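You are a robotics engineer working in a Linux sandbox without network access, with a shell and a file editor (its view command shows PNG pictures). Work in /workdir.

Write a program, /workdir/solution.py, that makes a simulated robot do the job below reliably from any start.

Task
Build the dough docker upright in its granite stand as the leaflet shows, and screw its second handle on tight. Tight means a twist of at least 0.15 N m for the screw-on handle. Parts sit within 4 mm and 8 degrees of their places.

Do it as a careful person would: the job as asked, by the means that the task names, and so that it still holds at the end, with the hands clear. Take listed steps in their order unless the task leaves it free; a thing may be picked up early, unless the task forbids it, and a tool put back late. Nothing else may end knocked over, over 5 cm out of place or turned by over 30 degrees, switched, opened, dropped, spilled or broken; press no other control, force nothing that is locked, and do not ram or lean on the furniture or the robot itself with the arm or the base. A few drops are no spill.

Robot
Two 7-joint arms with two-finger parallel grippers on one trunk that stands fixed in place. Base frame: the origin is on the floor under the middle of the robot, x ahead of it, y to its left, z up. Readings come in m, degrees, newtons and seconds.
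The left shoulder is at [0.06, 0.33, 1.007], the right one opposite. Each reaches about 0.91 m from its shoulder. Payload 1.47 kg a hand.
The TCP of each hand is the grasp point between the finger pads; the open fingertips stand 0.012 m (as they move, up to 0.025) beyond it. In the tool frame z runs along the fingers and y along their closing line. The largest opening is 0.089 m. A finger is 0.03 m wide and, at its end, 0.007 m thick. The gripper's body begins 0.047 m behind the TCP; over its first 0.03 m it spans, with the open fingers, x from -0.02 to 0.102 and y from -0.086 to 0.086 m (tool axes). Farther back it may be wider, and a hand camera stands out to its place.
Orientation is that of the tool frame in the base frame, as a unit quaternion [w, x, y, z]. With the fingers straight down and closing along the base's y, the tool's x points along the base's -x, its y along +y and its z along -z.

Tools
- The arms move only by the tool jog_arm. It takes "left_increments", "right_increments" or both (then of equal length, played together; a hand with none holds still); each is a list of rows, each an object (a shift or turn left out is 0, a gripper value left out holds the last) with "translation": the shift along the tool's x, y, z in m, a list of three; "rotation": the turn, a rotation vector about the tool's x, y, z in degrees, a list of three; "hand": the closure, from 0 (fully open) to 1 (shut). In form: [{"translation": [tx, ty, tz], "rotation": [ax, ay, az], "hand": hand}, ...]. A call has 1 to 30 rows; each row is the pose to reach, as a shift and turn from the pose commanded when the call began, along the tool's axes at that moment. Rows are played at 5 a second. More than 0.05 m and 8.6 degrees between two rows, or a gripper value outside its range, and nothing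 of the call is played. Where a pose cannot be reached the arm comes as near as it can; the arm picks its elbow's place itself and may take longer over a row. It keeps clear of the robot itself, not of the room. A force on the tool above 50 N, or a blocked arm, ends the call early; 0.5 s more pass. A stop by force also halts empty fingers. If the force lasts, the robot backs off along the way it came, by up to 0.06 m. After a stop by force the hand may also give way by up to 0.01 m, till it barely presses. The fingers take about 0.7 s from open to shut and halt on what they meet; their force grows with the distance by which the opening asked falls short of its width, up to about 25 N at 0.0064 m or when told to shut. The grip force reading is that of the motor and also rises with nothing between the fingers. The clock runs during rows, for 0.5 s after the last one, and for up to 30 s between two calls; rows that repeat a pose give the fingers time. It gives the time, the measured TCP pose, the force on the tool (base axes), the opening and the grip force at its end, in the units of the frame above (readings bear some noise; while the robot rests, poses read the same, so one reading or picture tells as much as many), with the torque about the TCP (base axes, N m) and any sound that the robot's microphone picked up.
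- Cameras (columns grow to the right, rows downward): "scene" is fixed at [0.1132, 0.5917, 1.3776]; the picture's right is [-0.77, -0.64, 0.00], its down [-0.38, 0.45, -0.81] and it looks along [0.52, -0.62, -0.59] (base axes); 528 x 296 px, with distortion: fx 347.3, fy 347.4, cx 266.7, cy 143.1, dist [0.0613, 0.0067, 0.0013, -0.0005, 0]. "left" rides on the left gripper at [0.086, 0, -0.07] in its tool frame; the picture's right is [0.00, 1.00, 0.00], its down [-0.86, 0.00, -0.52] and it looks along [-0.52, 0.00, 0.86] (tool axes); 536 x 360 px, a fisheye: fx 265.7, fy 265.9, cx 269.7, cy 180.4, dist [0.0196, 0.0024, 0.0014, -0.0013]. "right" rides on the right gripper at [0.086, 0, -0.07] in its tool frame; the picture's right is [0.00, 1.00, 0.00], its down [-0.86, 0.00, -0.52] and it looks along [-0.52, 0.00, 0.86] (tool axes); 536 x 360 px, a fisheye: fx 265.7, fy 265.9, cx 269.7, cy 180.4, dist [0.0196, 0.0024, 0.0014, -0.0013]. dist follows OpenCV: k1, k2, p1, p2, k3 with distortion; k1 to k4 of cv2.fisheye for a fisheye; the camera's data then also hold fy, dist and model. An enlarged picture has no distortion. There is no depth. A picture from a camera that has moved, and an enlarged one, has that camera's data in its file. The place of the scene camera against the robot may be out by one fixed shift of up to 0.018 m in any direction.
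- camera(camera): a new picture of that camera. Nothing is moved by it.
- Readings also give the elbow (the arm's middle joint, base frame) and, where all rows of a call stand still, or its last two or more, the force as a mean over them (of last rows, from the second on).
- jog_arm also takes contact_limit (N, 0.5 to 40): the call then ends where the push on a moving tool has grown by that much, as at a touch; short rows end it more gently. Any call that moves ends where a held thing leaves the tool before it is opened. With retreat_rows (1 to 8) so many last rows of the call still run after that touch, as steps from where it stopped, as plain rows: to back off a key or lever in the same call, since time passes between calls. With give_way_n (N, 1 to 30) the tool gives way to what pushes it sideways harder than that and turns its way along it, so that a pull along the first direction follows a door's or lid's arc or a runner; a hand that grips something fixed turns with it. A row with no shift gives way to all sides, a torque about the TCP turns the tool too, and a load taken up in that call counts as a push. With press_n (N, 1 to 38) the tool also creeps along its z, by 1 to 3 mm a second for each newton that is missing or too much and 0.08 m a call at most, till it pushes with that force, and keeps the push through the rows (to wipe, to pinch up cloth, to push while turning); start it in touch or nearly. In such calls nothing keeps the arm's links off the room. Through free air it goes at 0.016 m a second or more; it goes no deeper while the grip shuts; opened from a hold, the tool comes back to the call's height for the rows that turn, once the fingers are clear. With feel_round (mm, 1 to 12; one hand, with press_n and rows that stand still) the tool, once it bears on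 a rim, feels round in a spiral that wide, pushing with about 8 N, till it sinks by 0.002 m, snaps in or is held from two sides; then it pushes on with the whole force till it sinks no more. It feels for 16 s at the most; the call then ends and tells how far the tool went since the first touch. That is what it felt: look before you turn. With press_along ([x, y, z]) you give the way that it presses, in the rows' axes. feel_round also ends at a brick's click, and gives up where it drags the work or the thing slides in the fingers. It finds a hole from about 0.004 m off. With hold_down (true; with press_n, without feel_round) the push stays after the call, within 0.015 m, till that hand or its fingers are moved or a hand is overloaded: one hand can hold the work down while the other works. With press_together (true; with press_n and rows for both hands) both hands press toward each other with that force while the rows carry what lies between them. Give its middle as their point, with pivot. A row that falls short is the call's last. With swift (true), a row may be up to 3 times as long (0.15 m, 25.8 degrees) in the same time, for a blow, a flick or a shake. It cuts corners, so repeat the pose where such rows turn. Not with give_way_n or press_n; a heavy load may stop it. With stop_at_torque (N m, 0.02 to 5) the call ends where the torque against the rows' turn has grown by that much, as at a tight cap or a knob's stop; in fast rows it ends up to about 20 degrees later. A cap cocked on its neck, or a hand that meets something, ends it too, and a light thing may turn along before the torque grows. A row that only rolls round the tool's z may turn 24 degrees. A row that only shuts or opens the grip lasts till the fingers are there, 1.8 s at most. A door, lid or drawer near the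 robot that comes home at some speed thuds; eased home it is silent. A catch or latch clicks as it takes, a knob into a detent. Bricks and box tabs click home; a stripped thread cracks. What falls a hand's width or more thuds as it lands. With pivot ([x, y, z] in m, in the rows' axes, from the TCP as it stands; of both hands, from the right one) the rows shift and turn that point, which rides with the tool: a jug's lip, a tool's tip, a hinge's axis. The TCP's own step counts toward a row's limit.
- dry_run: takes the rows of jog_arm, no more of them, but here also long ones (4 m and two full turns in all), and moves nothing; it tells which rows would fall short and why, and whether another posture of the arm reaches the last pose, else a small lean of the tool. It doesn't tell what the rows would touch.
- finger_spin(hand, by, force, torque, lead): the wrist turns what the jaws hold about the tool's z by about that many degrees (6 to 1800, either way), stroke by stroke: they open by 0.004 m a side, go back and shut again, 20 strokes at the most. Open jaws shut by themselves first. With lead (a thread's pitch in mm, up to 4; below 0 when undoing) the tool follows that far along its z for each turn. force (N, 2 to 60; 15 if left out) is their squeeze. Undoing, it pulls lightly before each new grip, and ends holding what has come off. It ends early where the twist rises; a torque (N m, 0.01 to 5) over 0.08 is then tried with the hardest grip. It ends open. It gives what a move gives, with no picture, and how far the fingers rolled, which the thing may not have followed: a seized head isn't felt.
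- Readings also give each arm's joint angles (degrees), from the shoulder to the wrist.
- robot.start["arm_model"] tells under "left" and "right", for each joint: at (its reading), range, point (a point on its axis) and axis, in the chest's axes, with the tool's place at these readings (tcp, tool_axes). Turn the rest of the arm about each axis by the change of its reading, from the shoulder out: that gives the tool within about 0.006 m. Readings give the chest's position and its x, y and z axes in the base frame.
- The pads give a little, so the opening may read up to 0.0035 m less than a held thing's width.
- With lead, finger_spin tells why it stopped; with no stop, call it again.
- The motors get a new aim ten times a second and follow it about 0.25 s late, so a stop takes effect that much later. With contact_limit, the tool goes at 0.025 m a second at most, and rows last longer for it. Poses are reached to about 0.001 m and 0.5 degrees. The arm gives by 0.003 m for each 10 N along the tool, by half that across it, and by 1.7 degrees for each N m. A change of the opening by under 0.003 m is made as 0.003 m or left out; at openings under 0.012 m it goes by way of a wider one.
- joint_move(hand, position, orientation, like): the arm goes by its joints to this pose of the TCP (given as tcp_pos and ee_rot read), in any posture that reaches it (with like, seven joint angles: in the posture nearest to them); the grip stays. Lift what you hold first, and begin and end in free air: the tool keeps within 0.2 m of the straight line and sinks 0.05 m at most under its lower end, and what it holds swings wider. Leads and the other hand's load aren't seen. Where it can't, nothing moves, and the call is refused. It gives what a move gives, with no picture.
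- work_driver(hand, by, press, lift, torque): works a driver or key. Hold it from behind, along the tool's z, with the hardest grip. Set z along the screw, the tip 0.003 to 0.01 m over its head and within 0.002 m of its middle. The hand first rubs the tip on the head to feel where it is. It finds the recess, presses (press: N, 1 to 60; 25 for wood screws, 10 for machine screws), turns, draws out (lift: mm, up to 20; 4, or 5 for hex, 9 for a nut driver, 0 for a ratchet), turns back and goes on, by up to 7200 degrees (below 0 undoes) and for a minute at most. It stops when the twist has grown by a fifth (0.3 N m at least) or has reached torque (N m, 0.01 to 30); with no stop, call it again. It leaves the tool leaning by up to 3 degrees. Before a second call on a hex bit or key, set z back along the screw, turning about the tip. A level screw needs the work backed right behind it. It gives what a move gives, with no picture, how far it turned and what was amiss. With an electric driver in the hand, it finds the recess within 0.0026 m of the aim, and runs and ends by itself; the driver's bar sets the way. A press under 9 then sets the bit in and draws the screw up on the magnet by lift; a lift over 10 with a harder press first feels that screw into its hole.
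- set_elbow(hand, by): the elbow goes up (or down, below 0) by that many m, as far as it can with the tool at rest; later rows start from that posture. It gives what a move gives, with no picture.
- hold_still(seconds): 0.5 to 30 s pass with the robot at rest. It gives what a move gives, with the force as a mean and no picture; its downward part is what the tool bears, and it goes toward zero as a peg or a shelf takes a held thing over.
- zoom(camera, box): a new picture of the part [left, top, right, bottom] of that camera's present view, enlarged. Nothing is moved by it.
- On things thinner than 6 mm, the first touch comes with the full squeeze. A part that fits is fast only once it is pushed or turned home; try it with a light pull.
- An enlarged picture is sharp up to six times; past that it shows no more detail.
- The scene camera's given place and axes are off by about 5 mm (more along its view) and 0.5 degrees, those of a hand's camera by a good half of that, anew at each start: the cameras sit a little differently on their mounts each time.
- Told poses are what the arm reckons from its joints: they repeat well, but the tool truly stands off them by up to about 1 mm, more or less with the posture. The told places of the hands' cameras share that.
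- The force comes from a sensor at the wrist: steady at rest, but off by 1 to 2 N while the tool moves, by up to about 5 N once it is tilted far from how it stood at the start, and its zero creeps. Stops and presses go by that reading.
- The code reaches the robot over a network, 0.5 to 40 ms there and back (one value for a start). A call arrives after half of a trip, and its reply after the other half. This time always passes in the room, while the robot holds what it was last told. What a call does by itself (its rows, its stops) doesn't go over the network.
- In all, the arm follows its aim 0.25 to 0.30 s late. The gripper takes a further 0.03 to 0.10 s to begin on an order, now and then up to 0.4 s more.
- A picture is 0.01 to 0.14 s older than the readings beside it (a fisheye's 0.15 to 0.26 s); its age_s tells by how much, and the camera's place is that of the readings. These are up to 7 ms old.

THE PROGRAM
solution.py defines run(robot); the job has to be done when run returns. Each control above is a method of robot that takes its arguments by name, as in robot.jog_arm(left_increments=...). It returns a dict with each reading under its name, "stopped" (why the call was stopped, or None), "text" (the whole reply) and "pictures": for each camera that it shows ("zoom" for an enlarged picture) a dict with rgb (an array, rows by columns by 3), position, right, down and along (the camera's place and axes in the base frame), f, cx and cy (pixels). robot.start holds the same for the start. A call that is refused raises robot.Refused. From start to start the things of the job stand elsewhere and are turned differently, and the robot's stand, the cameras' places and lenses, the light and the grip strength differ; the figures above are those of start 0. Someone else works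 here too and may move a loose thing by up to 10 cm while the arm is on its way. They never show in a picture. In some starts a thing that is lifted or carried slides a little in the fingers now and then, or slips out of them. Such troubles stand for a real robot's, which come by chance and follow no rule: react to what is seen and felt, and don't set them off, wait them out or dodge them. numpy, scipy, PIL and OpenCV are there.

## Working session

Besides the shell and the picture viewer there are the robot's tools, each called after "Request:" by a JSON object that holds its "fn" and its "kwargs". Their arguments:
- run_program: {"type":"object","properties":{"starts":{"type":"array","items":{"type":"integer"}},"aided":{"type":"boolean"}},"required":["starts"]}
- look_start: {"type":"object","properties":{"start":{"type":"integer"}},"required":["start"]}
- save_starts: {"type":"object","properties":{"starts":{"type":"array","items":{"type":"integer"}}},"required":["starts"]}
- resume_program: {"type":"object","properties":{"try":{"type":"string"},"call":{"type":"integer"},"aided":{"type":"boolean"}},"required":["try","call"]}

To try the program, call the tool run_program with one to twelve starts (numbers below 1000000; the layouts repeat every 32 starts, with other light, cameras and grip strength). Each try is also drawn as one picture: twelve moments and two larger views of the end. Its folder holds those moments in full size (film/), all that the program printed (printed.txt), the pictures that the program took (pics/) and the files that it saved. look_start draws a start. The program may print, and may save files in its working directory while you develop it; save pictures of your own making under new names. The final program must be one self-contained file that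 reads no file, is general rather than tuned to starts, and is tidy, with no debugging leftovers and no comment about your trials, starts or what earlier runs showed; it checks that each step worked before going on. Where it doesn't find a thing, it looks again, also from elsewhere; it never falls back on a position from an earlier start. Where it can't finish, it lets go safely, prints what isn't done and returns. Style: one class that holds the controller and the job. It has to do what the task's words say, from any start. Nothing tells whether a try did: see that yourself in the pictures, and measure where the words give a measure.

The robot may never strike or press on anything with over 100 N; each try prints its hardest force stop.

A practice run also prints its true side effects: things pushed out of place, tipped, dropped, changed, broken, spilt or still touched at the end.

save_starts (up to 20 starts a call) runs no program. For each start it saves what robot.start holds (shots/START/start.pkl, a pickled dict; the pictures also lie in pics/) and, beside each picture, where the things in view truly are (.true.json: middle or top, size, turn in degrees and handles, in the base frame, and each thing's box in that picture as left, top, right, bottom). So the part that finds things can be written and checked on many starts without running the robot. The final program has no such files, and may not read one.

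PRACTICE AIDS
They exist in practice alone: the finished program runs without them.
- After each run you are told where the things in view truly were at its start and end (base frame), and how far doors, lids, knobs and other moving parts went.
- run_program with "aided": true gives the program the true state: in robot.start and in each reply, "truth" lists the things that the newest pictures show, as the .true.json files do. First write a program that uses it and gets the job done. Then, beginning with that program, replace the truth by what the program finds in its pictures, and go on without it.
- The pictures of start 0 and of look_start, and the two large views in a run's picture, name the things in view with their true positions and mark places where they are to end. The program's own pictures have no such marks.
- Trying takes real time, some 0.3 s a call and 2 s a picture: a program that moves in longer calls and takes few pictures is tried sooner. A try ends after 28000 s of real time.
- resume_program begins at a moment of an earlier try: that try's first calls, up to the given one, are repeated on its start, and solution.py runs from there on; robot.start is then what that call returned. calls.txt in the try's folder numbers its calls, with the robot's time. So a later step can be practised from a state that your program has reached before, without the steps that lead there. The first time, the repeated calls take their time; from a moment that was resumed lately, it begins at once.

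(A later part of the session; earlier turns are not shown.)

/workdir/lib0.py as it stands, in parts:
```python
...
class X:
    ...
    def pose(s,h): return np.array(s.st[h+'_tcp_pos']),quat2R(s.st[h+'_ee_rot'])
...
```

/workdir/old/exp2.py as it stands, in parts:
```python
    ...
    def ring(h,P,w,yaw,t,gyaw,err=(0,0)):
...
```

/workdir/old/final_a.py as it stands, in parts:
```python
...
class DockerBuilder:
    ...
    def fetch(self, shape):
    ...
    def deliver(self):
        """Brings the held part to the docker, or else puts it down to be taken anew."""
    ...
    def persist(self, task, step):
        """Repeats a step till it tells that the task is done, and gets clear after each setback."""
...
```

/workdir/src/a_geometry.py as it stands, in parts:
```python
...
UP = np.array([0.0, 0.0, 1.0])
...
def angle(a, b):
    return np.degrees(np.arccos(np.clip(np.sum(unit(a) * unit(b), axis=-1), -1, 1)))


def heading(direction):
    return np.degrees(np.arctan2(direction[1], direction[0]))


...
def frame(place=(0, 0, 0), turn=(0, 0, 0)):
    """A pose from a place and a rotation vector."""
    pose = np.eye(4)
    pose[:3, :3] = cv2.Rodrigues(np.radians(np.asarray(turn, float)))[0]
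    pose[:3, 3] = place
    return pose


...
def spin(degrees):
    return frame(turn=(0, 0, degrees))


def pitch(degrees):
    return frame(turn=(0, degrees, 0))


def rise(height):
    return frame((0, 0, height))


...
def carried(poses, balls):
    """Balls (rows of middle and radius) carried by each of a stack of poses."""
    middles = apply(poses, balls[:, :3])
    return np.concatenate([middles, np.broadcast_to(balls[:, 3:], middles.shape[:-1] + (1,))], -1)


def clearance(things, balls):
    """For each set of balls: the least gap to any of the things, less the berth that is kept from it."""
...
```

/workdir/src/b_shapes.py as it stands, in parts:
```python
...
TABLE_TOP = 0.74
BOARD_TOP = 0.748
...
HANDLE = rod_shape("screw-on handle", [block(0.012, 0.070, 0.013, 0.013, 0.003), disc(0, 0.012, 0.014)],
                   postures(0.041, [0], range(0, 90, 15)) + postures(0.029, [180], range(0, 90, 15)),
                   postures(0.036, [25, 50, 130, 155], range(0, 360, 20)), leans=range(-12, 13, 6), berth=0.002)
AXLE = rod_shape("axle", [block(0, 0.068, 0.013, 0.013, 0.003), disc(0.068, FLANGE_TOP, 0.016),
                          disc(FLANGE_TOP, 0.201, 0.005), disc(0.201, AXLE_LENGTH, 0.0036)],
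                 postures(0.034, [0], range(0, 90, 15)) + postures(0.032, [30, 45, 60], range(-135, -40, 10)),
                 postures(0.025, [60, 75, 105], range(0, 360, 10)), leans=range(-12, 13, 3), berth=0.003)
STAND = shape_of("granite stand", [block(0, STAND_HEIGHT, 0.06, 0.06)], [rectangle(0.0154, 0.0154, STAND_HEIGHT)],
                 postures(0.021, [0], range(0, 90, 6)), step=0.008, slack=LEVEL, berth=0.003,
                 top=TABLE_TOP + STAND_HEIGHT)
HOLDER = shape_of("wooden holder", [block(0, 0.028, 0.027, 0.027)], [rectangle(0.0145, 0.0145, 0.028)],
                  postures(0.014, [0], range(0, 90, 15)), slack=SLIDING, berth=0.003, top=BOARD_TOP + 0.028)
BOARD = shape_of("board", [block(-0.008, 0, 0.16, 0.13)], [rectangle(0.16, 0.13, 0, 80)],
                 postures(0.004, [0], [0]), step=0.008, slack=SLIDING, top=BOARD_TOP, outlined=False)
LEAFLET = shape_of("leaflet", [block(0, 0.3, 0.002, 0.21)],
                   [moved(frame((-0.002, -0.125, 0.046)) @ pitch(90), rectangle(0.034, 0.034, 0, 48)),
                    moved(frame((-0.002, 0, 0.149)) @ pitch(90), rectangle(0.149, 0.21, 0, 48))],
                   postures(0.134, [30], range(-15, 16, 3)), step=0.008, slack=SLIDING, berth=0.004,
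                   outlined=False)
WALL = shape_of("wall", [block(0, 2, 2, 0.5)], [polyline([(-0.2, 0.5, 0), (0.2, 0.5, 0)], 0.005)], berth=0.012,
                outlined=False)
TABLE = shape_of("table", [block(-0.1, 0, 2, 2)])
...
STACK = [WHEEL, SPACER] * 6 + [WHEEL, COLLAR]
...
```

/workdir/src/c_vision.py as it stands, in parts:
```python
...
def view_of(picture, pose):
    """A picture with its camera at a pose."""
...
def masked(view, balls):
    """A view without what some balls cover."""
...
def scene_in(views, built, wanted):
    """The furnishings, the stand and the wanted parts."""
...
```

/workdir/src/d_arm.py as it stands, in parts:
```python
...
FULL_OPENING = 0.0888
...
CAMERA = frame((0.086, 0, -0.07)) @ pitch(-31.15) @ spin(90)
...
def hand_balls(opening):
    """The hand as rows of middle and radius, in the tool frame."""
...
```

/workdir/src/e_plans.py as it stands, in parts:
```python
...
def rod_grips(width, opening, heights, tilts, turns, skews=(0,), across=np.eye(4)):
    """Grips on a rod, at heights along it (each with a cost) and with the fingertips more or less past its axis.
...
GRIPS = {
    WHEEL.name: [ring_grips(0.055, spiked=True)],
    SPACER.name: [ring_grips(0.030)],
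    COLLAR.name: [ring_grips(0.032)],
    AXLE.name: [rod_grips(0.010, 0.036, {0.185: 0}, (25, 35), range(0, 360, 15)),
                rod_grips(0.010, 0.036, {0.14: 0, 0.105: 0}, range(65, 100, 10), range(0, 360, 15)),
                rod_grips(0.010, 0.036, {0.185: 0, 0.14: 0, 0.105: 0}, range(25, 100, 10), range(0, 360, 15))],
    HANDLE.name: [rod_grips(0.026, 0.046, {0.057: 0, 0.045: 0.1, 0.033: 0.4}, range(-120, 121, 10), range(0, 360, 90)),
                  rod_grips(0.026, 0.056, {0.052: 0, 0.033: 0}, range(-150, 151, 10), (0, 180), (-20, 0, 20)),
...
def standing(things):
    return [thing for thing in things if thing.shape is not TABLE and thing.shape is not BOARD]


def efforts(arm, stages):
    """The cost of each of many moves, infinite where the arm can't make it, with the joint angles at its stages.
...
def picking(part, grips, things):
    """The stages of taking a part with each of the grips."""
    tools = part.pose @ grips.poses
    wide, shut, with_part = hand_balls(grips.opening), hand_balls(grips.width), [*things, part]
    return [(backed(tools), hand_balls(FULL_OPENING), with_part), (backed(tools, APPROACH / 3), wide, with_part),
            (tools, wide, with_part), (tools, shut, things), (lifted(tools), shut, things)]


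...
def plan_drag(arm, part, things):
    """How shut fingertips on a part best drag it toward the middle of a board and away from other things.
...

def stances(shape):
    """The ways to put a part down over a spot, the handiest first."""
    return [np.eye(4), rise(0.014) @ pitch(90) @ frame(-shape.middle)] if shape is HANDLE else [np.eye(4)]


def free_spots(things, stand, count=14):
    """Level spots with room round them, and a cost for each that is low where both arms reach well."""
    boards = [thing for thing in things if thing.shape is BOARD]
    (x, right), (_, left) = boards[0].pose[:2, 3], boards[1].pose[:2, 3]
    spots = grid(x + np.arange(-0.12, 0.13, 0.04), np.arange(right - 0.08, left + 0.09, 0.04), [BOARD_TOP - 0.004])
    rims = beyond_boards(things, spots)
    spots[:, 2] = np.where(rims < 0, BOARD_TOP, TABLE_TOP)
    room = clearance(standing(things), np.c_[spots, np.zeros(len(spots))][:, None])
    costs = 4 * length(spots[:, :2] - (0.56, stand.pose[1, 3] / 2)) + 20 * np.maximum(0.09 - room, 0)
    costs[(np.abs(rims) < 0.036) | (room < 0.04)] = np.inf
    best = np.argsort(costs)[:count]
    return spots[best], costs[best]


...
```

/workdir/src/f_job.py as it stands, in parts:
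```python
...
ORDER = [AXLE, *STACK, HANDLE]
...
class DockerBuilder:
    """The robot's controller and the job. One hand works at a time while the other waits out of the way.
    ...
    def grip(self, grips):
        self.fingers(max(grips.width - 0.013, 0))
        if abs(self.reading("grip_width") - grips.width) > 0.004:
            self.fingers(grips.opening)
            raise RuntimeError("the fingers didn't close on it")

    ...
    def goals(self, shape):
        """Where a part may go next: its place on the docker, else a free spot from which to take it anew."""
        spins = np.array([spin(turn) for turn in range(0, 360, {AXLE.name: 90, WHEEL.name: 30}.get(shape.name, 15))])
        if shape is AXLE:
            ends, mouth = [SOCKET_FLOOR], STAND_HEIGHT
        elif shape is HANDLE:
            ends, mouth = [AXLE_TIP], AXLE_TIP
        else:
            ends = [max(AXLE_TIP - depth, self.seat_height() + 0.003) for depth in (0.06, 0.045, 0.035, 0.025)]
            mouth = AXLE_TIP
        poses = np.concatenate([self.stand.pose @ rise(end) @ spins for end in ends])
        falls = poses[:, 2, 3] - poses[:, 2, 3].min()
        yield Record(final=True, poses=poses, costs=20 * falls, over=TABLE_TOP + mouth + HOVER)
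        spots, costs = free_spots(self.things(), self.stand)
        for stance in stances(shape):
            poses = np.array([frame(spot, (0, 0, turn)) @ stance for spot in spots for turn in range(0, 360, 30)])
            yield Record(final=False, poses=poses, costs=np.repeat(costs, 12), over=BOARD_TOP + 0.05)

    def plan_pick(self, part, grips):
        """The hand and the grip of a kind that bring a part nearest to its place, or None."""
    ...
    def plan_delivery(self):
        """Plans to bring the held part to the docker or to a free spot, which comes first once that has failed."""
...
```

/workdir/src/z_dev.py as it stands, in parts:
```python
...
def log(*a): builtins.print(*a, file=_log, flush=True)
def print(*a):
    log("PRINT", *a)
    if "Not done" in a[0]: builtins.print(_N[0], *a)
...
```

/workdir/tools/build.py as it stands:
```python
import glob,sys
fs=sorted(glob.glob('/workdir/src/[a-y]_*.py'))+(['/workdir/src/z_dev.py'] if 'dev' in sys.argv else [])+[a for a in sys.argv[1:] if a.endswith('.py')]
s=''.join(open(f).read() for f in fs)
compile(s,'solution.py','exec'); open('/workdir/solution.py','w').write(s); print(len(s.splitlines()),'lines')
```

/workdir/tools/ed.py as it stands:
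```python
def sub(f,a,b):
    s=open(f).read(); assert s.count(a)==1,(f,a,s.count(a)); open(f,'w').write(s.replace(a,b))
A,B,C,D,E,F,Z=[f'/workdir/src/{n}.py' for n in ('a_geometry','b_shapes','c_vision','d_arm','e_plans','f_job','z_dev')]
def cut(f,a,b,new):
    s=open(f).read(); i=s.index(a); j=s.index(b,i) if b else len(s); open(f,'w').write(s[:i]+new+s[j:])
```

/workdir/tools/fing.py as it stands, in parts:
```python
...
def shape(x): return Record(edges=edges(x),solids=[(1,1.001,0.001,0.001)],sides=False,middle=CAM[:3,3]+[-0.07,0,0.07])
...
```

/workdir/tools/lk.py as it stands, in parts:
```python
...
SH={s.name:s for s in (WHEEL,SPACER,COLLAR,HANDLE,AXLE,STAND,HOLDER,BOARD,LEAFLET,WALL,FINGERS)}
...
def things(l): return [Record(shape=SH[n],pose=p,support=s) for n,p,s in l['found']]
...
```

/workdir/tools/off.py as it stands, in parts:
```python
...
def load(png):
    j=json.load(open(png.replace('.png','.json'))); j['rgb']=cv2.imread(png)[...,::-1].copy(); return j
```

```bash
cd /workdir/tools; cat > t43.py <<'EOF'
from lk import *
d='/workdir/runs/031_start30/pics/'
def pose_of(j):
    p=np.eye(4); p[:3,0]=j['right']; p[:3,1]=j['down']; p[:3,2]=j['along']; p[:3,3]=j['position']; return p
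fs=[f for f in sorted(glob.glob(d+'*.png'),key=lambda f:int(f.split('/')[-1].split('_')[0])) if 'zoom' not in f and '000_' not in f]
out=[]
for part in (fs[:6],fs[-6:]):
    views=[]
    for f in part:
        j=load(f); v=view_of(j,pose_of(j)); tool=pose_of(j)@np.linalg.inv(CAMERA)
        views.append(masked(v,carried(tool,hand_balls(FULL_OPENING))))
    room,stand,loose=scene_in(views,[],ORDER)
    out.append([(t.shape.name,t.pose) for t in [*room[1:],stand,*loose]])
    for t in [*room[1:],stand,*loose]:
        if t.shape not in STACK: print(t.shape.name,t.pose[:3,3].round(3),t.pose[:3,2].round(2),round(t.support,2))
pickle.dump(out,open('/workdir/out/scene30.pkl','wb'))
EOF
time python t43.py
```

```text
board [ 0.641 -0.363  0.749] [-0. -0.  1.] 0.57
board [0.635 0.266 0.748] [0. 0. 1.] 0.7
wall [ 0.681 -1.149  0.74 ] [ 0. -0.  1.] 0.69
leaflet [ 0.832 -0.019  0.745] [0.5  0.   0.87] 0.59
wooden holder [ 0.742 -0.434  0.749] [0. 0. 1.] 0.52
granite stand [ 0.619 -0.089  0.74 ] [ 0. -0.  1.] 0.56
axle [ 0.84  -0.432  0.76 ] [ 1.   -0.03 -0.04] 0.55
screw-on handle [ 0.874 -0.287  0.759] [-1.    0.06 -0.06] 0.59
board [ 0.641 -0.363  0.75 ] [-0.  0.  1.] 0.62
board [0.635 0.266 0.748] [0. 0. 1.] 0.71
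wall [ 0.681 -1.149  0.74 ] [ 0. -0.  1.] 0.69
leaflet [ 0.828 -0.02   0.744] [ 0.5  -0.01  0.87] 0.69
wooden holder [ 0.742 -0.434  0.749] [0. 0. 1.] 0.56
granite stand [ 0.619 -0.089  0.74 ] [-0. -0.  1.] 0.56
axle [ 0.807 -0.393  0.761] [ 0.75  0.65 -0.11] 0.61
screw-on handle [ 0.874 -0.287  0.759] [-1.    0.06 -0.05] 0.58
real	1m37.924s
user	1m37.248s
sys	0m0.484s
```

```bash
cd /workdir/tools; cp -r ../src ../old/src_ctx11_start; cat > e110.py <<'EOF'
from ed import *
sub(E,"""range(25, 100, 10), range(0, 360, 15))],
""","""range(25, 100, 10), range(0, 360, 15)),
                rod_grips(0.026, 0.046, {0.052: 0, 0.036: 0.3}, range(60, 151, 10), range(0, 360, 90)),
                rod_grips(0.010, 0.036, {0.14: 0, 0.105: 0}, range(105, 150, 10), range(0, 360, 15))],
""")
cut(E,"def stances(shape):","def free_spots",'''def stances(shape):
    """The ways to put a part down over a spot, the handiest first: upright, or a rod lying on its widest ring."""
    if shape in STACK:
        return [np.eye(4)]
    return [np.eye(4), rise(shape.solids[1][2]) @ pitch(90) @ frame(-shape.middle)]


''')
sub(F,"""            yield Record(final=False, poses=poses, costs=np.repeat(costs, 12), over=BOARD_TOP + 0.05)
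""","""            hemmed = clearance(standing(self.things()), carried(poses, shape.balls)) < 0.005
            yield Record(final=False, poses=poses, costs=np.where(hemmed, np.inf, np.repeat(costs, 12)),
                         over=BOARD_TOP + 0.05)
""")
EOF
python e110.py; cat > t44.py <<'EOF'
from lk import *
def builder(k):
    T=[Record(shape=SH[n],pose=p) for n,p in pickle.load(open('/workdir/out/scene30.pkl','rb'))[k]]
    st=pickle.load(open('/workdir/shots/0/start.pkl','rb'))
    b=DockerBuilder(Record(start=st))
    b.room=[Record(shape=TABLE,pose=rise(TABLE_TOP))]+[t for t in T if t.shape in (BOARD,WALL,LEAFLET,HOLDER)]
    b.stand=[t for t in T if t.shape is STAND][0]; b.loose=[t for t in T if t.shape in ORDER]
    return b
def first(b,ax,kinds=None):
    for k,g in enumerate(GRIPS['axle']):
        if kinds and k not in kinds: continue
        p=b.plan_pick(ax,g)
        if p: return k,p
    return None,None
if __name__=='__main__':
  for k in (0,1):
    b=builder(k); ax=[t for t in b.loose if t.shape is AXLE][0]
    ax.pose=ax.pose@spin((heading(UP@ax.pose[:3,:3])+45)%90-45)
    for n,g in enumerate(GRIPS['axle']):
        t0=time.time(); p=b.plan_pick(ax,g)
        print(k,n,p and f'{p.hand} cost {p.cost:.1f} tilt {angle(p.grip[:3,2],-UP):.0f} at {p.grip[:3,3].round(3)} q {p.joints.round()}',round(time.time()-t0,1),flush=True)
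        if p:
            b.hand=p.hand; b.held=p.held; b.outdated=False; keep=b.loose; b.loose=[t for t in keep if t is not ax]
            d=b.plan_delivery(); print('    deliver',d.final,round(d.cost,2),d.place[:3,3].round(3),d.place[:3,2].round(2))
            if not d.final:
                a2=Record(shape=AXLE,pose=d.place); b.loose=[a2,*b.loose]; b.held=None
                n2,p2=first(b,a2); print('    next',n2,p2 and f'{p2.hand} cost {p2.cost:.1f} tilt {angle(p2.grip[:3,2],-UP):.0f} at {p2.grip[:3,3].round(3)}')
            b.loose=keep; b.held=None; b.hand='right'
EOF
time python t44.py; grep -n "def carried" -A8 ../src/a_geometry.py; grep -n "def clearance" -A22 ../src/*.py
```

```text
0 0 None 0.2
0 1 None 0.7
0 2 None 1.6
0 3 right cost 3.5 tilt 120 at [-0.017 -0.     0.026] q [ -8.  56.  -0.  66.   6.  31. -10.] 2.3
    deliver False 0.85 [0.521 0.003 0.756] [0. 1. 0.]
    next 1 left cost 3.3 tilt 85 at [-0.021 -0.012  0.107]
0 4 None 0.8
1 0 None 0.2
1 1 None 0.5
1 2 None 0.8
1 3 right cost 2.8 tilt 140 at [-0.013 -0.     0.037] q [-11.  52.  -0.  76.  60.  39. -97.] 4.9
    deliver False 0.5 [0.491 0.02  0.756] [0.87 0.5  0.  ]
    next 1 left cost 2.0 tilt 75 at [-0.018 -0.005  0.11 ]
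1 4 None 0.4
137:def carried(poses, balls):
138-    """Balls (rows of middle and radius) carried by each of a stack of poses."""
139-    middles = apply(poses, balls[:, :3])
140-    return np.concatenate([middles, np.broadcast_to(balls[:, 3:], middles.shape[:-1] + (1,))], -1)
141-
142-
143-def clearance(things, balls):
144-    """For each set of balls: the least gap to any of the things, less the berth that is kept from it."""
145-    least = np.full(balls.shape[:-2], np.inf)
../src/a_geometry.py:143:def clearance(things, balls):
../src/a_geometry.py-144-    """For each set of balls: the least gap to any of the things, less the berth that is kept from it."""
../src/a_geometry.py-145-    least = np.full(balls.shape[:-2], np.inf)
../src/a_geometry.py-146-    for thing in things:
../src/a_geometry.py-147-        gaps = distance_outside(thing.shape.solids, apply(np.linalg.inv(thing.pose), balls[..., :3])) - balls[..., 3]
../src/a_geometry.py-148-        least = np.minimum(least, gaps.min(-1) - thing.shape.berth)
../src/a_geometry.py-149-    return least
../src/a_geometry.py-150-
../src/a_geometry.py-151-
real	0m23.380s
user	0m22.946s
sys	0m0.412s
```

```bash
cd /workdir/tools; cat > t45.py <<'EOF'
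from t44 import *
b=builder(0); ax=[t for t in b.loose if t.shape is AXLE][0]; b.loose=[t for t in b.loose if t.shape is not HANDLE]
extra={'S':rod_grips(0.026, 0.056, {0.045: 0}, range(60, 151, 10), (0,180),(-20,20)),'T':rod_grips(0.026, 0.046, {0.02: 0}, range(60, 161, 10), range(0,360,90))}
def can(g):
    things=b.things(but=ax)
    return np.isfinite(efforts(b.arms['right'],picking(ax,g,things))[0]).any()
y=float(sys.argv[1])
for x in (0.83,0.87,0.91,0.95,0.99):
    out=[]
    for hd in range(0,360,30):
        ax.pose=frame((x,y,TABLE_TOP),(0,0,hd))@rise(0.0155)@pitch(90)@frame(-AXLE.middle)
        if clearance(standing(b.things(but=ax)),carried(ax.pose,AXLE.balls))<0: out.append(f'{hd}:x'); continue
        s=''.join(str(k) for k,g in enumerate(GRIPS['axle']) if k!=0 and k!=1 and can(g))+''.join(k for k,g in extra.items() if can(g))
        p='' if s else 'd' if np.isfinite(plan_drag(b.arms['right'],ax,b.things(but=ax)).cost) else 'NONE'
        out.append(f'{hd}:{s}{p}')
    print(x,y,*out,flush=True)
EOF
python t45.py -0.43 > ../out/a.txt & python t45.py -0.28 > ../out/b.txt; wait; cat ../out/a.txt ../out/b.txt
```

```text
0.83 -0.43 0:3ST 30:34S 60:24S 90:24 120:2T 150:23T 180:x 210:x 240:24 270:24 300:234S 330:34S
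0.87 -0.43 0:3ST 30:3ST 60:d 90:2 120:2S 150:23T 180:x 210:23S 240:2 270:2 300:ST 330:3ST
0.91 -0.43 0:d 30:3T 60:d 90:d 120:2 150:2 180:x 210:2 240:2 270:d 300:d 330:3T
0.95 -0.43 0:NONE 30:NONE 60:NONE 90:NONE 120:2 150:2 180:2 210:2 240:NONE 270:NONE 300:NONE 330:NONE
0.99 -0.43 0:NONE 30:NONE 60:NONE 90:NONE 120:NONE 150:2 180:2 210:2 240:NONE 270:NONE 300:NONE 330:NONE
0.83 -0.28 0:3ST 30:3ST 60:3S 90:x 120:24 150:23T 180:S 210:23T 240:x 270:24 300:24 330:34S
0.87 -0.28 0:ST 30:3T 60:S 90:d 120:x 150:2 180:S 210:23T 240:2S 270:2 300:d 330:d
0.91 -0.28 0:d 30:3T 60:d 90:d 120:x 150:x 180:d 210:2 240:2 270:d 300:d 330:d
0.95 -0.28 0:NONE 30:NONE 60:NONE 90:NONE 120:NONE 150:x 180:NONE 210:2 240:2 270:NONE 300:NONE 330:NONE
0.99 -0.28 0:NONE 30:NONE 60:NONE 90:NONE 120:NONE 150:x 180:NONE 210:2 240:NONE 270:NONE 300:NONE 330:NONE
```

```bash
cd /workdir/tools; cat > e111.py <<'EOF'
from ed import *
sub(E,"""                rod_grips(0.026, 0.046, {0.052: 0, 0.036: 0.3}, range(60, 151, 10), range(0, 360, 90)),
                rod_grips(0.010, 0.036, {0.14: 0, 0.105: 0}, range(105, 150, 10), range(0, 360, 15))],
""","""                rod_grips(0.026, 0.046, {0.052: 0, 0.036: 0.4, 0.02: 1}, range(60, 161, 10), range(0, 360, 90))],
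""")
EOF
python e111.py; cat > x_axle.py <<'EOF'

def run(robot):
    b=DockerBuilder(robot)
    try:
        b.persist('cameras',b.get_ready); b.persist('axle',b.advance); builtins.print('axle in after',b.setbacks,'setbacks, calls',_N[0])
        def step():
            if not b.held: b.fetch(HANDLE); return False
            if b.plan_delivery().final: return True
            b.deliver(); return False
        b.persist('handle',step); builtins.print('handle ready after',b.setbacks,'setbacks, calls',_N[0])
    except Exception: builtins.print(traceback.format_exc()[-600:]); log(traceback.format_exc())
EOF
cd ..; python tools/build.py dev tools/x_axle.py
```

```text
1622 lines
```

Request:
{"fn": "run_program", "kwargs": {"starts": [30,62,94,57,60,50], "aided": true}}

```text
start 30: the program ran to its end; ended at 395 s after 172 calls; force stops 0; side effects: docker handle is still touched; picture: runs/033_start30/film.png
truly, at the start (base frame, m): granite stand middle [0.621, -0.092, 0.761], turned -139.0 degrees; docker axle middle [0.943, -0.431, 0.758], turned 93.0 degrees; spiked wheel middle [0.478, 0.138, 0.751], turned 148.0 degrees; red spacer middle [0.618, -0.499, 0.751], turned 20.0 degrees; spiked wheel middle [0.493, 0.26, 0.752], turned -146.0 degrees; red spacer middle [0.584, -0.278, 0.752], turned -137.0 degrees; spiked wheel middle [0.508, 0.357, 0.752], turned -163.0 degrees; red spacer middle [0.682, -0.406, 0.752], turned -108.0 degrees; spiked wheel middle [0.608, 0.161, 0.752], turned -58.0 degrees; red spacer middle [0.477, -0.405, 0.751], turned 25.0 degrees; spiked wheel middle [0.659, 0.259, 0.752], turned -20.0 degrees; red spacer middle [0.524, -0.228, 0.75], turned -124.0 degrees; spiked wheel middle [0.628, 0.368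, 0.752], turned -116.0 degrees; red spacer middle [0.54, -0.368, 0.752], turned -60.0 degrees; spiked wheel middle [0.789, 0.305, 0.752], turned -16.0 degrees; steel collar middle [0.653, -0.261, 0.752], turned -167.0 degrees
truly, at the end (base frame, m): granite stand middle [0.621, -0.092, 0.761], turned -139.0 degrees; docker axle middle [0.621, -0.092, 0.853], turned 41.0 degrees; spiked wheel middle [0.478, 0.138, 0.751], turned 148.0 degrees; red spacer middle [0.618, -0.499, 0.751], turned 20.0 degrees; spiked wheel middle [0.493, 0.26, 0.752], turned -146.0 degrees; red spacer middle [0.584, -0.278, 0.752], turned -137.0 degrees; spiked wheel middle [0.508, 0.357, 0.752], turned -163.0 degrees; red spacer middle [0.682, -0.406, 0.752], turned -108.0 degrees; spiked wheel middle [0.608, 0.161, 0.752], turned -58.0 degrees; red spacer middle [0.477, -0.405, 0.751], turned 25.0 degrees; spiked wheel middle [0.659, 0.259, 0.752], turned -20.0 degrees; red spacer middle [0.524, -0.228, 0.75], turned -124.0 degrees; spiked wheel middle [0.628, 0.368, 0.752], turned -116.0 degrees; red spacer middle [0.54, -0.368, 0.752], turned -60.0 degrees; spiked wheel middle [0.789, 0.305, 0.752], turned -16.0 degrees; steel collar middle [0.653, -0.261, 0.752], turned -167.0 degrees
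axle in after 3 setbacks, calls 116
handle ready after 0 setbacks, calls 172

start 62: the program ran to its end; ended at 483 s after 221 calls; force stops 0; side effects: docker handle is still touched; picture: runs/033_start62/film.png
truly, at the start (base frame, m): granite stand middle [0.621, -0.092, 0.761], turned -139.0 degrees; docker axle middle [0.943, -0.431, 0.758], turned 93.0 degrees; spiked wheel middle [0.478, 0.138, 0.751], turned 148.0 degrees; red spacer middle [0.618, -0.499, 0.751], turned 20.0 degrees; spiked wheel middle [0.493, 0.26, 0.752], turned -146.0 degrees; red spacer middle [0.584, -0.278, 0.752], turned -137.0 degrees; spiked wheel middle [0.508, 0.357, 0.752], turned -163.0 degrees; red spacer middle [0.682, -0.406, 0.752], turned -108.0 degrees; spiked wheel middle [0.608, 0.161, 0.752], turned -58.0 degrees; red spacer middle [0.477, -0.405, 0.751], turned 25.0 degrees; spiked wheel middle [0.659, 0.259, 0.752], turned -20.0 degrees; red spacer middle [0.524, -0.228, 0.75], turned -124.0 degrees; spiked wheel middle [0.628, 0.368, 0.752], turned -116.0 degrees; red spacer middle [0.54, -0.368, 0.752], turned -60.0 degrees; spiked wheel middle [0.789, 0.305, 0.752], turned -16.0 degrees; steel collar middle [0.653, -0.261, 0.752], turned -167.0 degrees
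truly, at the end (base frame, m): granite stand middle [0.621, -0.092, 0.761], turned -139.0 degrees; docker axle middle [0.622, -0.092, 0.853], turned 131.0 degrees; spiked wheel middle [0.478, 0.138, 0.751], turned 148.0 degrees; red spacer middle [0.618, -0.499, 0.751], turned 20.0 degrees; spiked wheel middle [0.493, 0.26, 0.752], turned -146.0 degrees; red spacer middle [0.584, -0.278, 0.752], turned -137.0 degrees; spiked wheel middle [0.508, 0.357, 0.752], turned -163.0 degrees; red spacer middle [0.682, -0.406, 0.752], turned -108.0 degrees; spiked wheel middle [0.608, 0.161, 0.752], turned -58.0 degrees; red spacer middle [0.477, -0.405, 0.751], turned 25.0 degrees; spiked wheel middle [0.659, 0.259, 0.752], turned -20.0 degrees; red spacer middle [0.524, -0.228, 0.75], turned -124.0 degrees; spiked wheel middle [0.628, 0.368, 0.752], turned -116.0 degrees; red spacer middle [0.54, -0.368, 0.752], turned -60.0 degrees; spiked wheel middle [0.789, 0.305, 0.752], turned -16.0 degrees; steel collar middle [0.653, -0.261, 0.752], turned -167.0 degrees
axle in after 2 setbacks, calls 85
handle ready after 1 setbacks, calls 221

start 94: the program ran to its end; ended at 357 s after 161 calls; force stops 0; side effects: docker handle is still touched; picture: runs/033_start94/film.png
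truly, at the start (base frame, m): granite stand middle [0.621, -0.092, 0.761], turned -139.0 degrees; docker axle middle [0.943, -0.431, 0.758], turned 93.0 degrees; spiked wheel middle [0.478, 0.138, 0.751], turned 148.0 degrees; red spacer middle [0.618, -0.499, 0.751], turned 20.0 degrees; spiked wheel middle [0.493, 0.26, 0.752], turned -146.0 degrees; red spacer middle [0.584, -0.278, 0.752], turned -137.0 degrees; spiked wheel middle [0.508, 0.357, 0.752], turned -163.0 degrees; red spacer middle [0.682, -0.406, 0.752], turned -108.0 degrees; spiked wheel middle [0.608, 0.161, 0.752], turned -58.0 degrees; red spacer middle [0.477, -0.405, 0.751], turned 25.0 degrees; spiked wheel middle [0.659, 0.259, 0.752], turned -20.0 degrees; red spacer middle [0.524, -0.228, 0.75], turned -124.0 degrees; spiked wheel middle [0.628, 0.368, 0.752], turned -116.0 degrees; red spacer middle [0.54, -0.368, 0.752], turned -60.0 degrees; spiked wheel middle [0.789, 0.305, 0.752], turned -16.0 degrees; steel collar middle [0.653, -0.261, 0.752], turned -167.0 degrees
truly, at the end (base frame, m): granite stand middle [0.621, -0.092, 0.761], turned -139.0 degrees; docker axle middle [0.621, -0.092, 0.853], turned 132.0 degrees; spiked wheel middle [0.478, 0.138, 0.751], turned 148.0 degrees; red spacer middle [0.618, -0.499, 0.751], turned 20.0 degrees; spiked wheel middle [0.493, 0.26, 0.752], turned -146.0 degrees; red spacer middle [0.584, -0.278, 0.752], turned -137.0 degrees; spiked wheel middle [0.508, 0.357, 0.752], turned -163.0 degrees; red spacer middle [0.682, -0.406, 0.752], turned -108.0 degrees; spiked wheel middle [0.608, 0.161, 0.752], turned -58.0 degrees; red spacer middle [0.477, -0.405, 0.751], turned 25.0 degrees; spiked wheel middle [0.659, 0.259, 0.752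], turned -20.0 degrees; red spacer middle [0.524, -0.228, 0.75], turned -124.0 degrees; spiked wheel middle [0.628, 0.368, 0.752], turned -116.0 degrees; red spacer middle [0.54, -0.368, 0.752], turned -60.0 degrees; spiked wheel middle [0.789, 0.305, 0.752], turned -16.0 degrees; steel collar middle [0.653, -0.261, 0.752], turned -167.0 degrees
axle in after 1 setbacks, calls 104
handle ready after 0 setbacks, calls 161

start 57: the program ran to its end; ended at 373 s after 194 calls; force stops 0; side effects: docker handle is still touched; picture: runs/033_start57/film.png
truly, at the start (base frame, m): granite stand middle [0.647, -0.064, 0.761], turned -145.0 degrees; docker axle middle [0.783, -0.622, 0.82], turned -92.0 degrees; spiked wheel middle [0.49, 0.081, 0.751], turned -38.0 degrees; red spacer middle [0.515, -0.287, 0.752], turned 48.0 degrees; spiked wheel middle [0.492, 0.167, 0.752], turned 86.0 degrees; red spacer middle [0.506, -0.416, 0.752], turned -75.0 degrees; spiked wheel middle [0.488, 0.335, 0.752], turned -47.0 degrees; red spacer middle [0.56, -0.445, 0.752], turned 1.0 degrees; spiked wheel middle [0.62, 0.134, 0.752], turned 34.0 degrees; red spacer middle [0.613, -0.553, 0.75], turned -22.0 degrees; spiked wheel middle [0.622, 0.237, 0.752], turned -23.0 degrees; red spacer middle [0.676, -0.394, 0.752], turned -59.0 degrees; spiked wheel middle [0.633, 0.336, 0.752], turned 94.0 degrees; red spacer middle [0.702, -0.553, 0.75], turned -176.0 degrees; spiked wheel middle [0.72, 0.251, 0.752], turned -78.0 degrees; steel collar middle [0.7, -0.315, 0.752], turned -68.0 degrees
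truly, at the end (base frame, m): granite stand middle [0.647, -0.064, 0.761], turned -145.0 degrees; docker axle middle [0.647, -0.064, 0.853], turned 35.0 degrees; spiked wheel middle [0.49, 0.081, 0.751], turned -38.0 degrees; red spacer middle [0.515, -0.287, 0.752], turned 48.0 degrees; spiked wheel middle [0.492, 0.167, 0.752], turned 86.0 degrees; red spacer middle [0.506, -0.416, 0.752], turned -75.0 degrees; spiked wheel middle [0.488, 0.335, 0.752], turned -47.0 degrees; red spacer middle [0.56, -0.445, 0.752], turned 1.0 degrees; spiked wheel middle [0.62, 0.134, 0.752], turned 34.0 degrees; red spacer middle [0.613, -0.553, 0.75], turned -22.0 degrees; spiked wheel middle [0.622, 0.237, 0.752], turned -23.0 degrees; red spacer middle [0.676, -0.394, 0.752], turned -59.0 degrees; spiked wheel middle [0.633, 0.336, 0.752], turned 94.0 degrees; red spacer middle [0.702, -0.553, 0.75], turned -175.0 degrees; spiked wheel middle [0.72, 0.251, 0.752], turned -78.0 degrees; steel collar middle [0.7, -0.315, 0.752], turned -68.0 degrees
axle in after 13 setbacks, calls 180
handle ready after 0 setbacks, calls 194

start 60: the program ran to its end; ended at 336 s after 147 calls; force stops 0; side effects: docker handle is still touched; picture: runs/033_start60/film.png
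truly, at the start (base frame, m): granite stand middle [0.613, 0.051, 0.761], turned 109.0 degrees; docker axle middle [0.74, -0.049, 0.758], turned 92.0 degrees; spiked wheel middle [0.705, 0.414, 0.752], turned 75.0 degrees; red spacer middle [0.643, -0.179, 0.75], turned -47.0 degrees; spiked wheel middle [0.477, 0.325, 0.752], turned -159.0 degrees; red spacer middle [0.496, -0.413, 0.752], turned 174.0 degrees; spiked wheel middle [0.507, 0.44, 0.752], turned -125.0 degrees; red spacer middle [0.658, -0.344, 0.752], turned -57.0 degrees; spiked wheel middle [0.621, 0.219, 0.752], turned 56.0 degrees; red spacer middle [0.502, -0.316, 0.752], turned 109.0 degrees; spiked wheel middle [0.496, 0.233, 0.752], turned -28.0 degrees; red spacer middle [0.497, -0.186, 0.752], turned -145.0 degrees; spiked wheel middle [0.598, 0.411, 0.752], turned -135.0 degrees; red spacer middle [0.599, -0.338, 0.752], turned 111.0 degrees; spiked wheel middle [0.762, 0.284, 0.752], turned -16.0 degrees; steel collar middle [0.679, -0.452, 0.75], turned 152.0 degrees
truly, at the end (base frame, m): granite stand middle [0.613, 0.051, 0.761], turned 109.0 degrees; docker axle middle [0.613, 0.051, 0.853], turned 109.0 degrees; spiked wheel middle [0.705, 0.414, 0.752], turned 75.0 degrees; red spacer middle [0.643, -0.179, 0.75], turned -47.0 degrees; spiked wheel middle [0.477, 0.325, 0.752], turned -159.0 degrees; red spacer middle [0.496, -0.413, 0.752], turned 174.0 degrees; spiked wheel middle [0.507, 0.44, 0.752], turned -125.0 degrees; red spacer middle [0.658, -0.344, 0.752], turned -57.0 degrees; spiked wheel middle [0.621, 0.219, 0.752], turned 56.0 degrees; red spacer middle [0.502, -0.316, 0.752], turned 109.0 degrees; spiked wheel middle [0.496, 0.233, 0.752], turned -28.0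 degrees; red spacer middle [0.497, -0.186, 0.752], turned -145.0 degrees; spiked wheel middle [0.598, 0.411, 0.752], turned -135.0 degrees; red spacer middle [0.599, -0.338, 0.752], turned 111.0 degrees; spiked wheel middle [0.762, 0.284, 0.752], turned -16.0 degrees; steel collar middle [0.679, -0.452, 0.75], turned 152.0 degrees
axle in after 1 setbacks, calls 59
handle ready after 1 setbacks, calls 147

start 50: the program ran to its end; ended at 270 s after 131 calls; force stops 0; side effects: docker handle is still touched; picture: runs/033_start50/film.png
truly, at the start (base frame, m): granite stand middle [0.604, -0.013, 0.761], turned 53.0 degrees; docker axle middle [0.927, -0.413, 0.758], turned -2.0 degrees; spiked wheel middle [0.485, 0.208, 0.752], turned -16.0 degrees; red spacer middle [0.667, -0.186, 0.752], turned 144.0 degrees; spiked wheel middle [0.47, 0.322, 0.75], turned -29.0 degrees; red spacer middle [0.585, -0.263, 0.752], turned -33.0 degrees; spiked wheel middle [0.492, 0.413, 0.752], turned 52.0 degrees; red spacer middle [0.606, -0.381, 0.752], turned -58.0 degrees; spiked wheel middle [0.601, 0.217, 0.752], turned 167.0 degrees; red spacer middle [0.486, -0.358, 0.752], turned -5.0 degrees; spiked wheel middle [0.64, 0.315, 0.752], turned -90.0 degrees; red spacer middle [0.667, -0.241, 0.752], turned 21.0 degrees; spiked wheel middle [0.613, 0.413, 0.752], turned 87.0 degrees; red spacer middle [0.564, -0.181, 0.751], turned -164.0 degrees; spiked wheel middle [0.728, 0.277, 0.752], turned 92.0 degrees; steel collar middle [0.477, -0.216, 0.752], turned -17.0 degrees
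truly, at the end (base frame, m): granite stand middle [0.604, -0.013, 0.761], turned 53.0 degrees; docker axle middle [0.604, -0.013, 0.853], turned 53.0 degrees; spiked wheel middle [0.485, 0.208, 0.752], turned -16.0 degrees; red spacer middle [0.667, -0.186, 0.752], turned 144.0 degrees; spiked wheel middle [0.47, 0.322, 0.75], turned -29.0 degrees; red spacer middle [0.585, -0.263, 0.752], turned -33.0 degrees; spiked wheel middle [0.492, 0.413, 0.752], turned 52.0 degrees; red spacer middle [0.606, -0.381, 0.752], turned -58.0 degrees; spiked wheel middle [0.601, 0.217, 0.752], turned 167.0 degrees; red spacer middle [0.486, -0.358, 0.752], turned -5.0 degrees; spiked wheel middle [0.64, 0.315, 0.752], turned -90.0 degrees; red spacer middle [0.667, -0.241, 0.752], turned 21.0 degrees; spiked wheel middle [0.613, 0.413, 0.752], turned 87.0 degrees; red spacer middle [0.564, -0.181, 0.751], turned -164.0 degrees; spiked wheel middle [0.728, 0.277, 0.752], turned 92.0 degrees; steel collar middle [0.477, -0.216, 0.752], turned -17.0 degrees
axle in after 0 setbacks, calls 75
handle ready after 0 setbacks, calls 131
```

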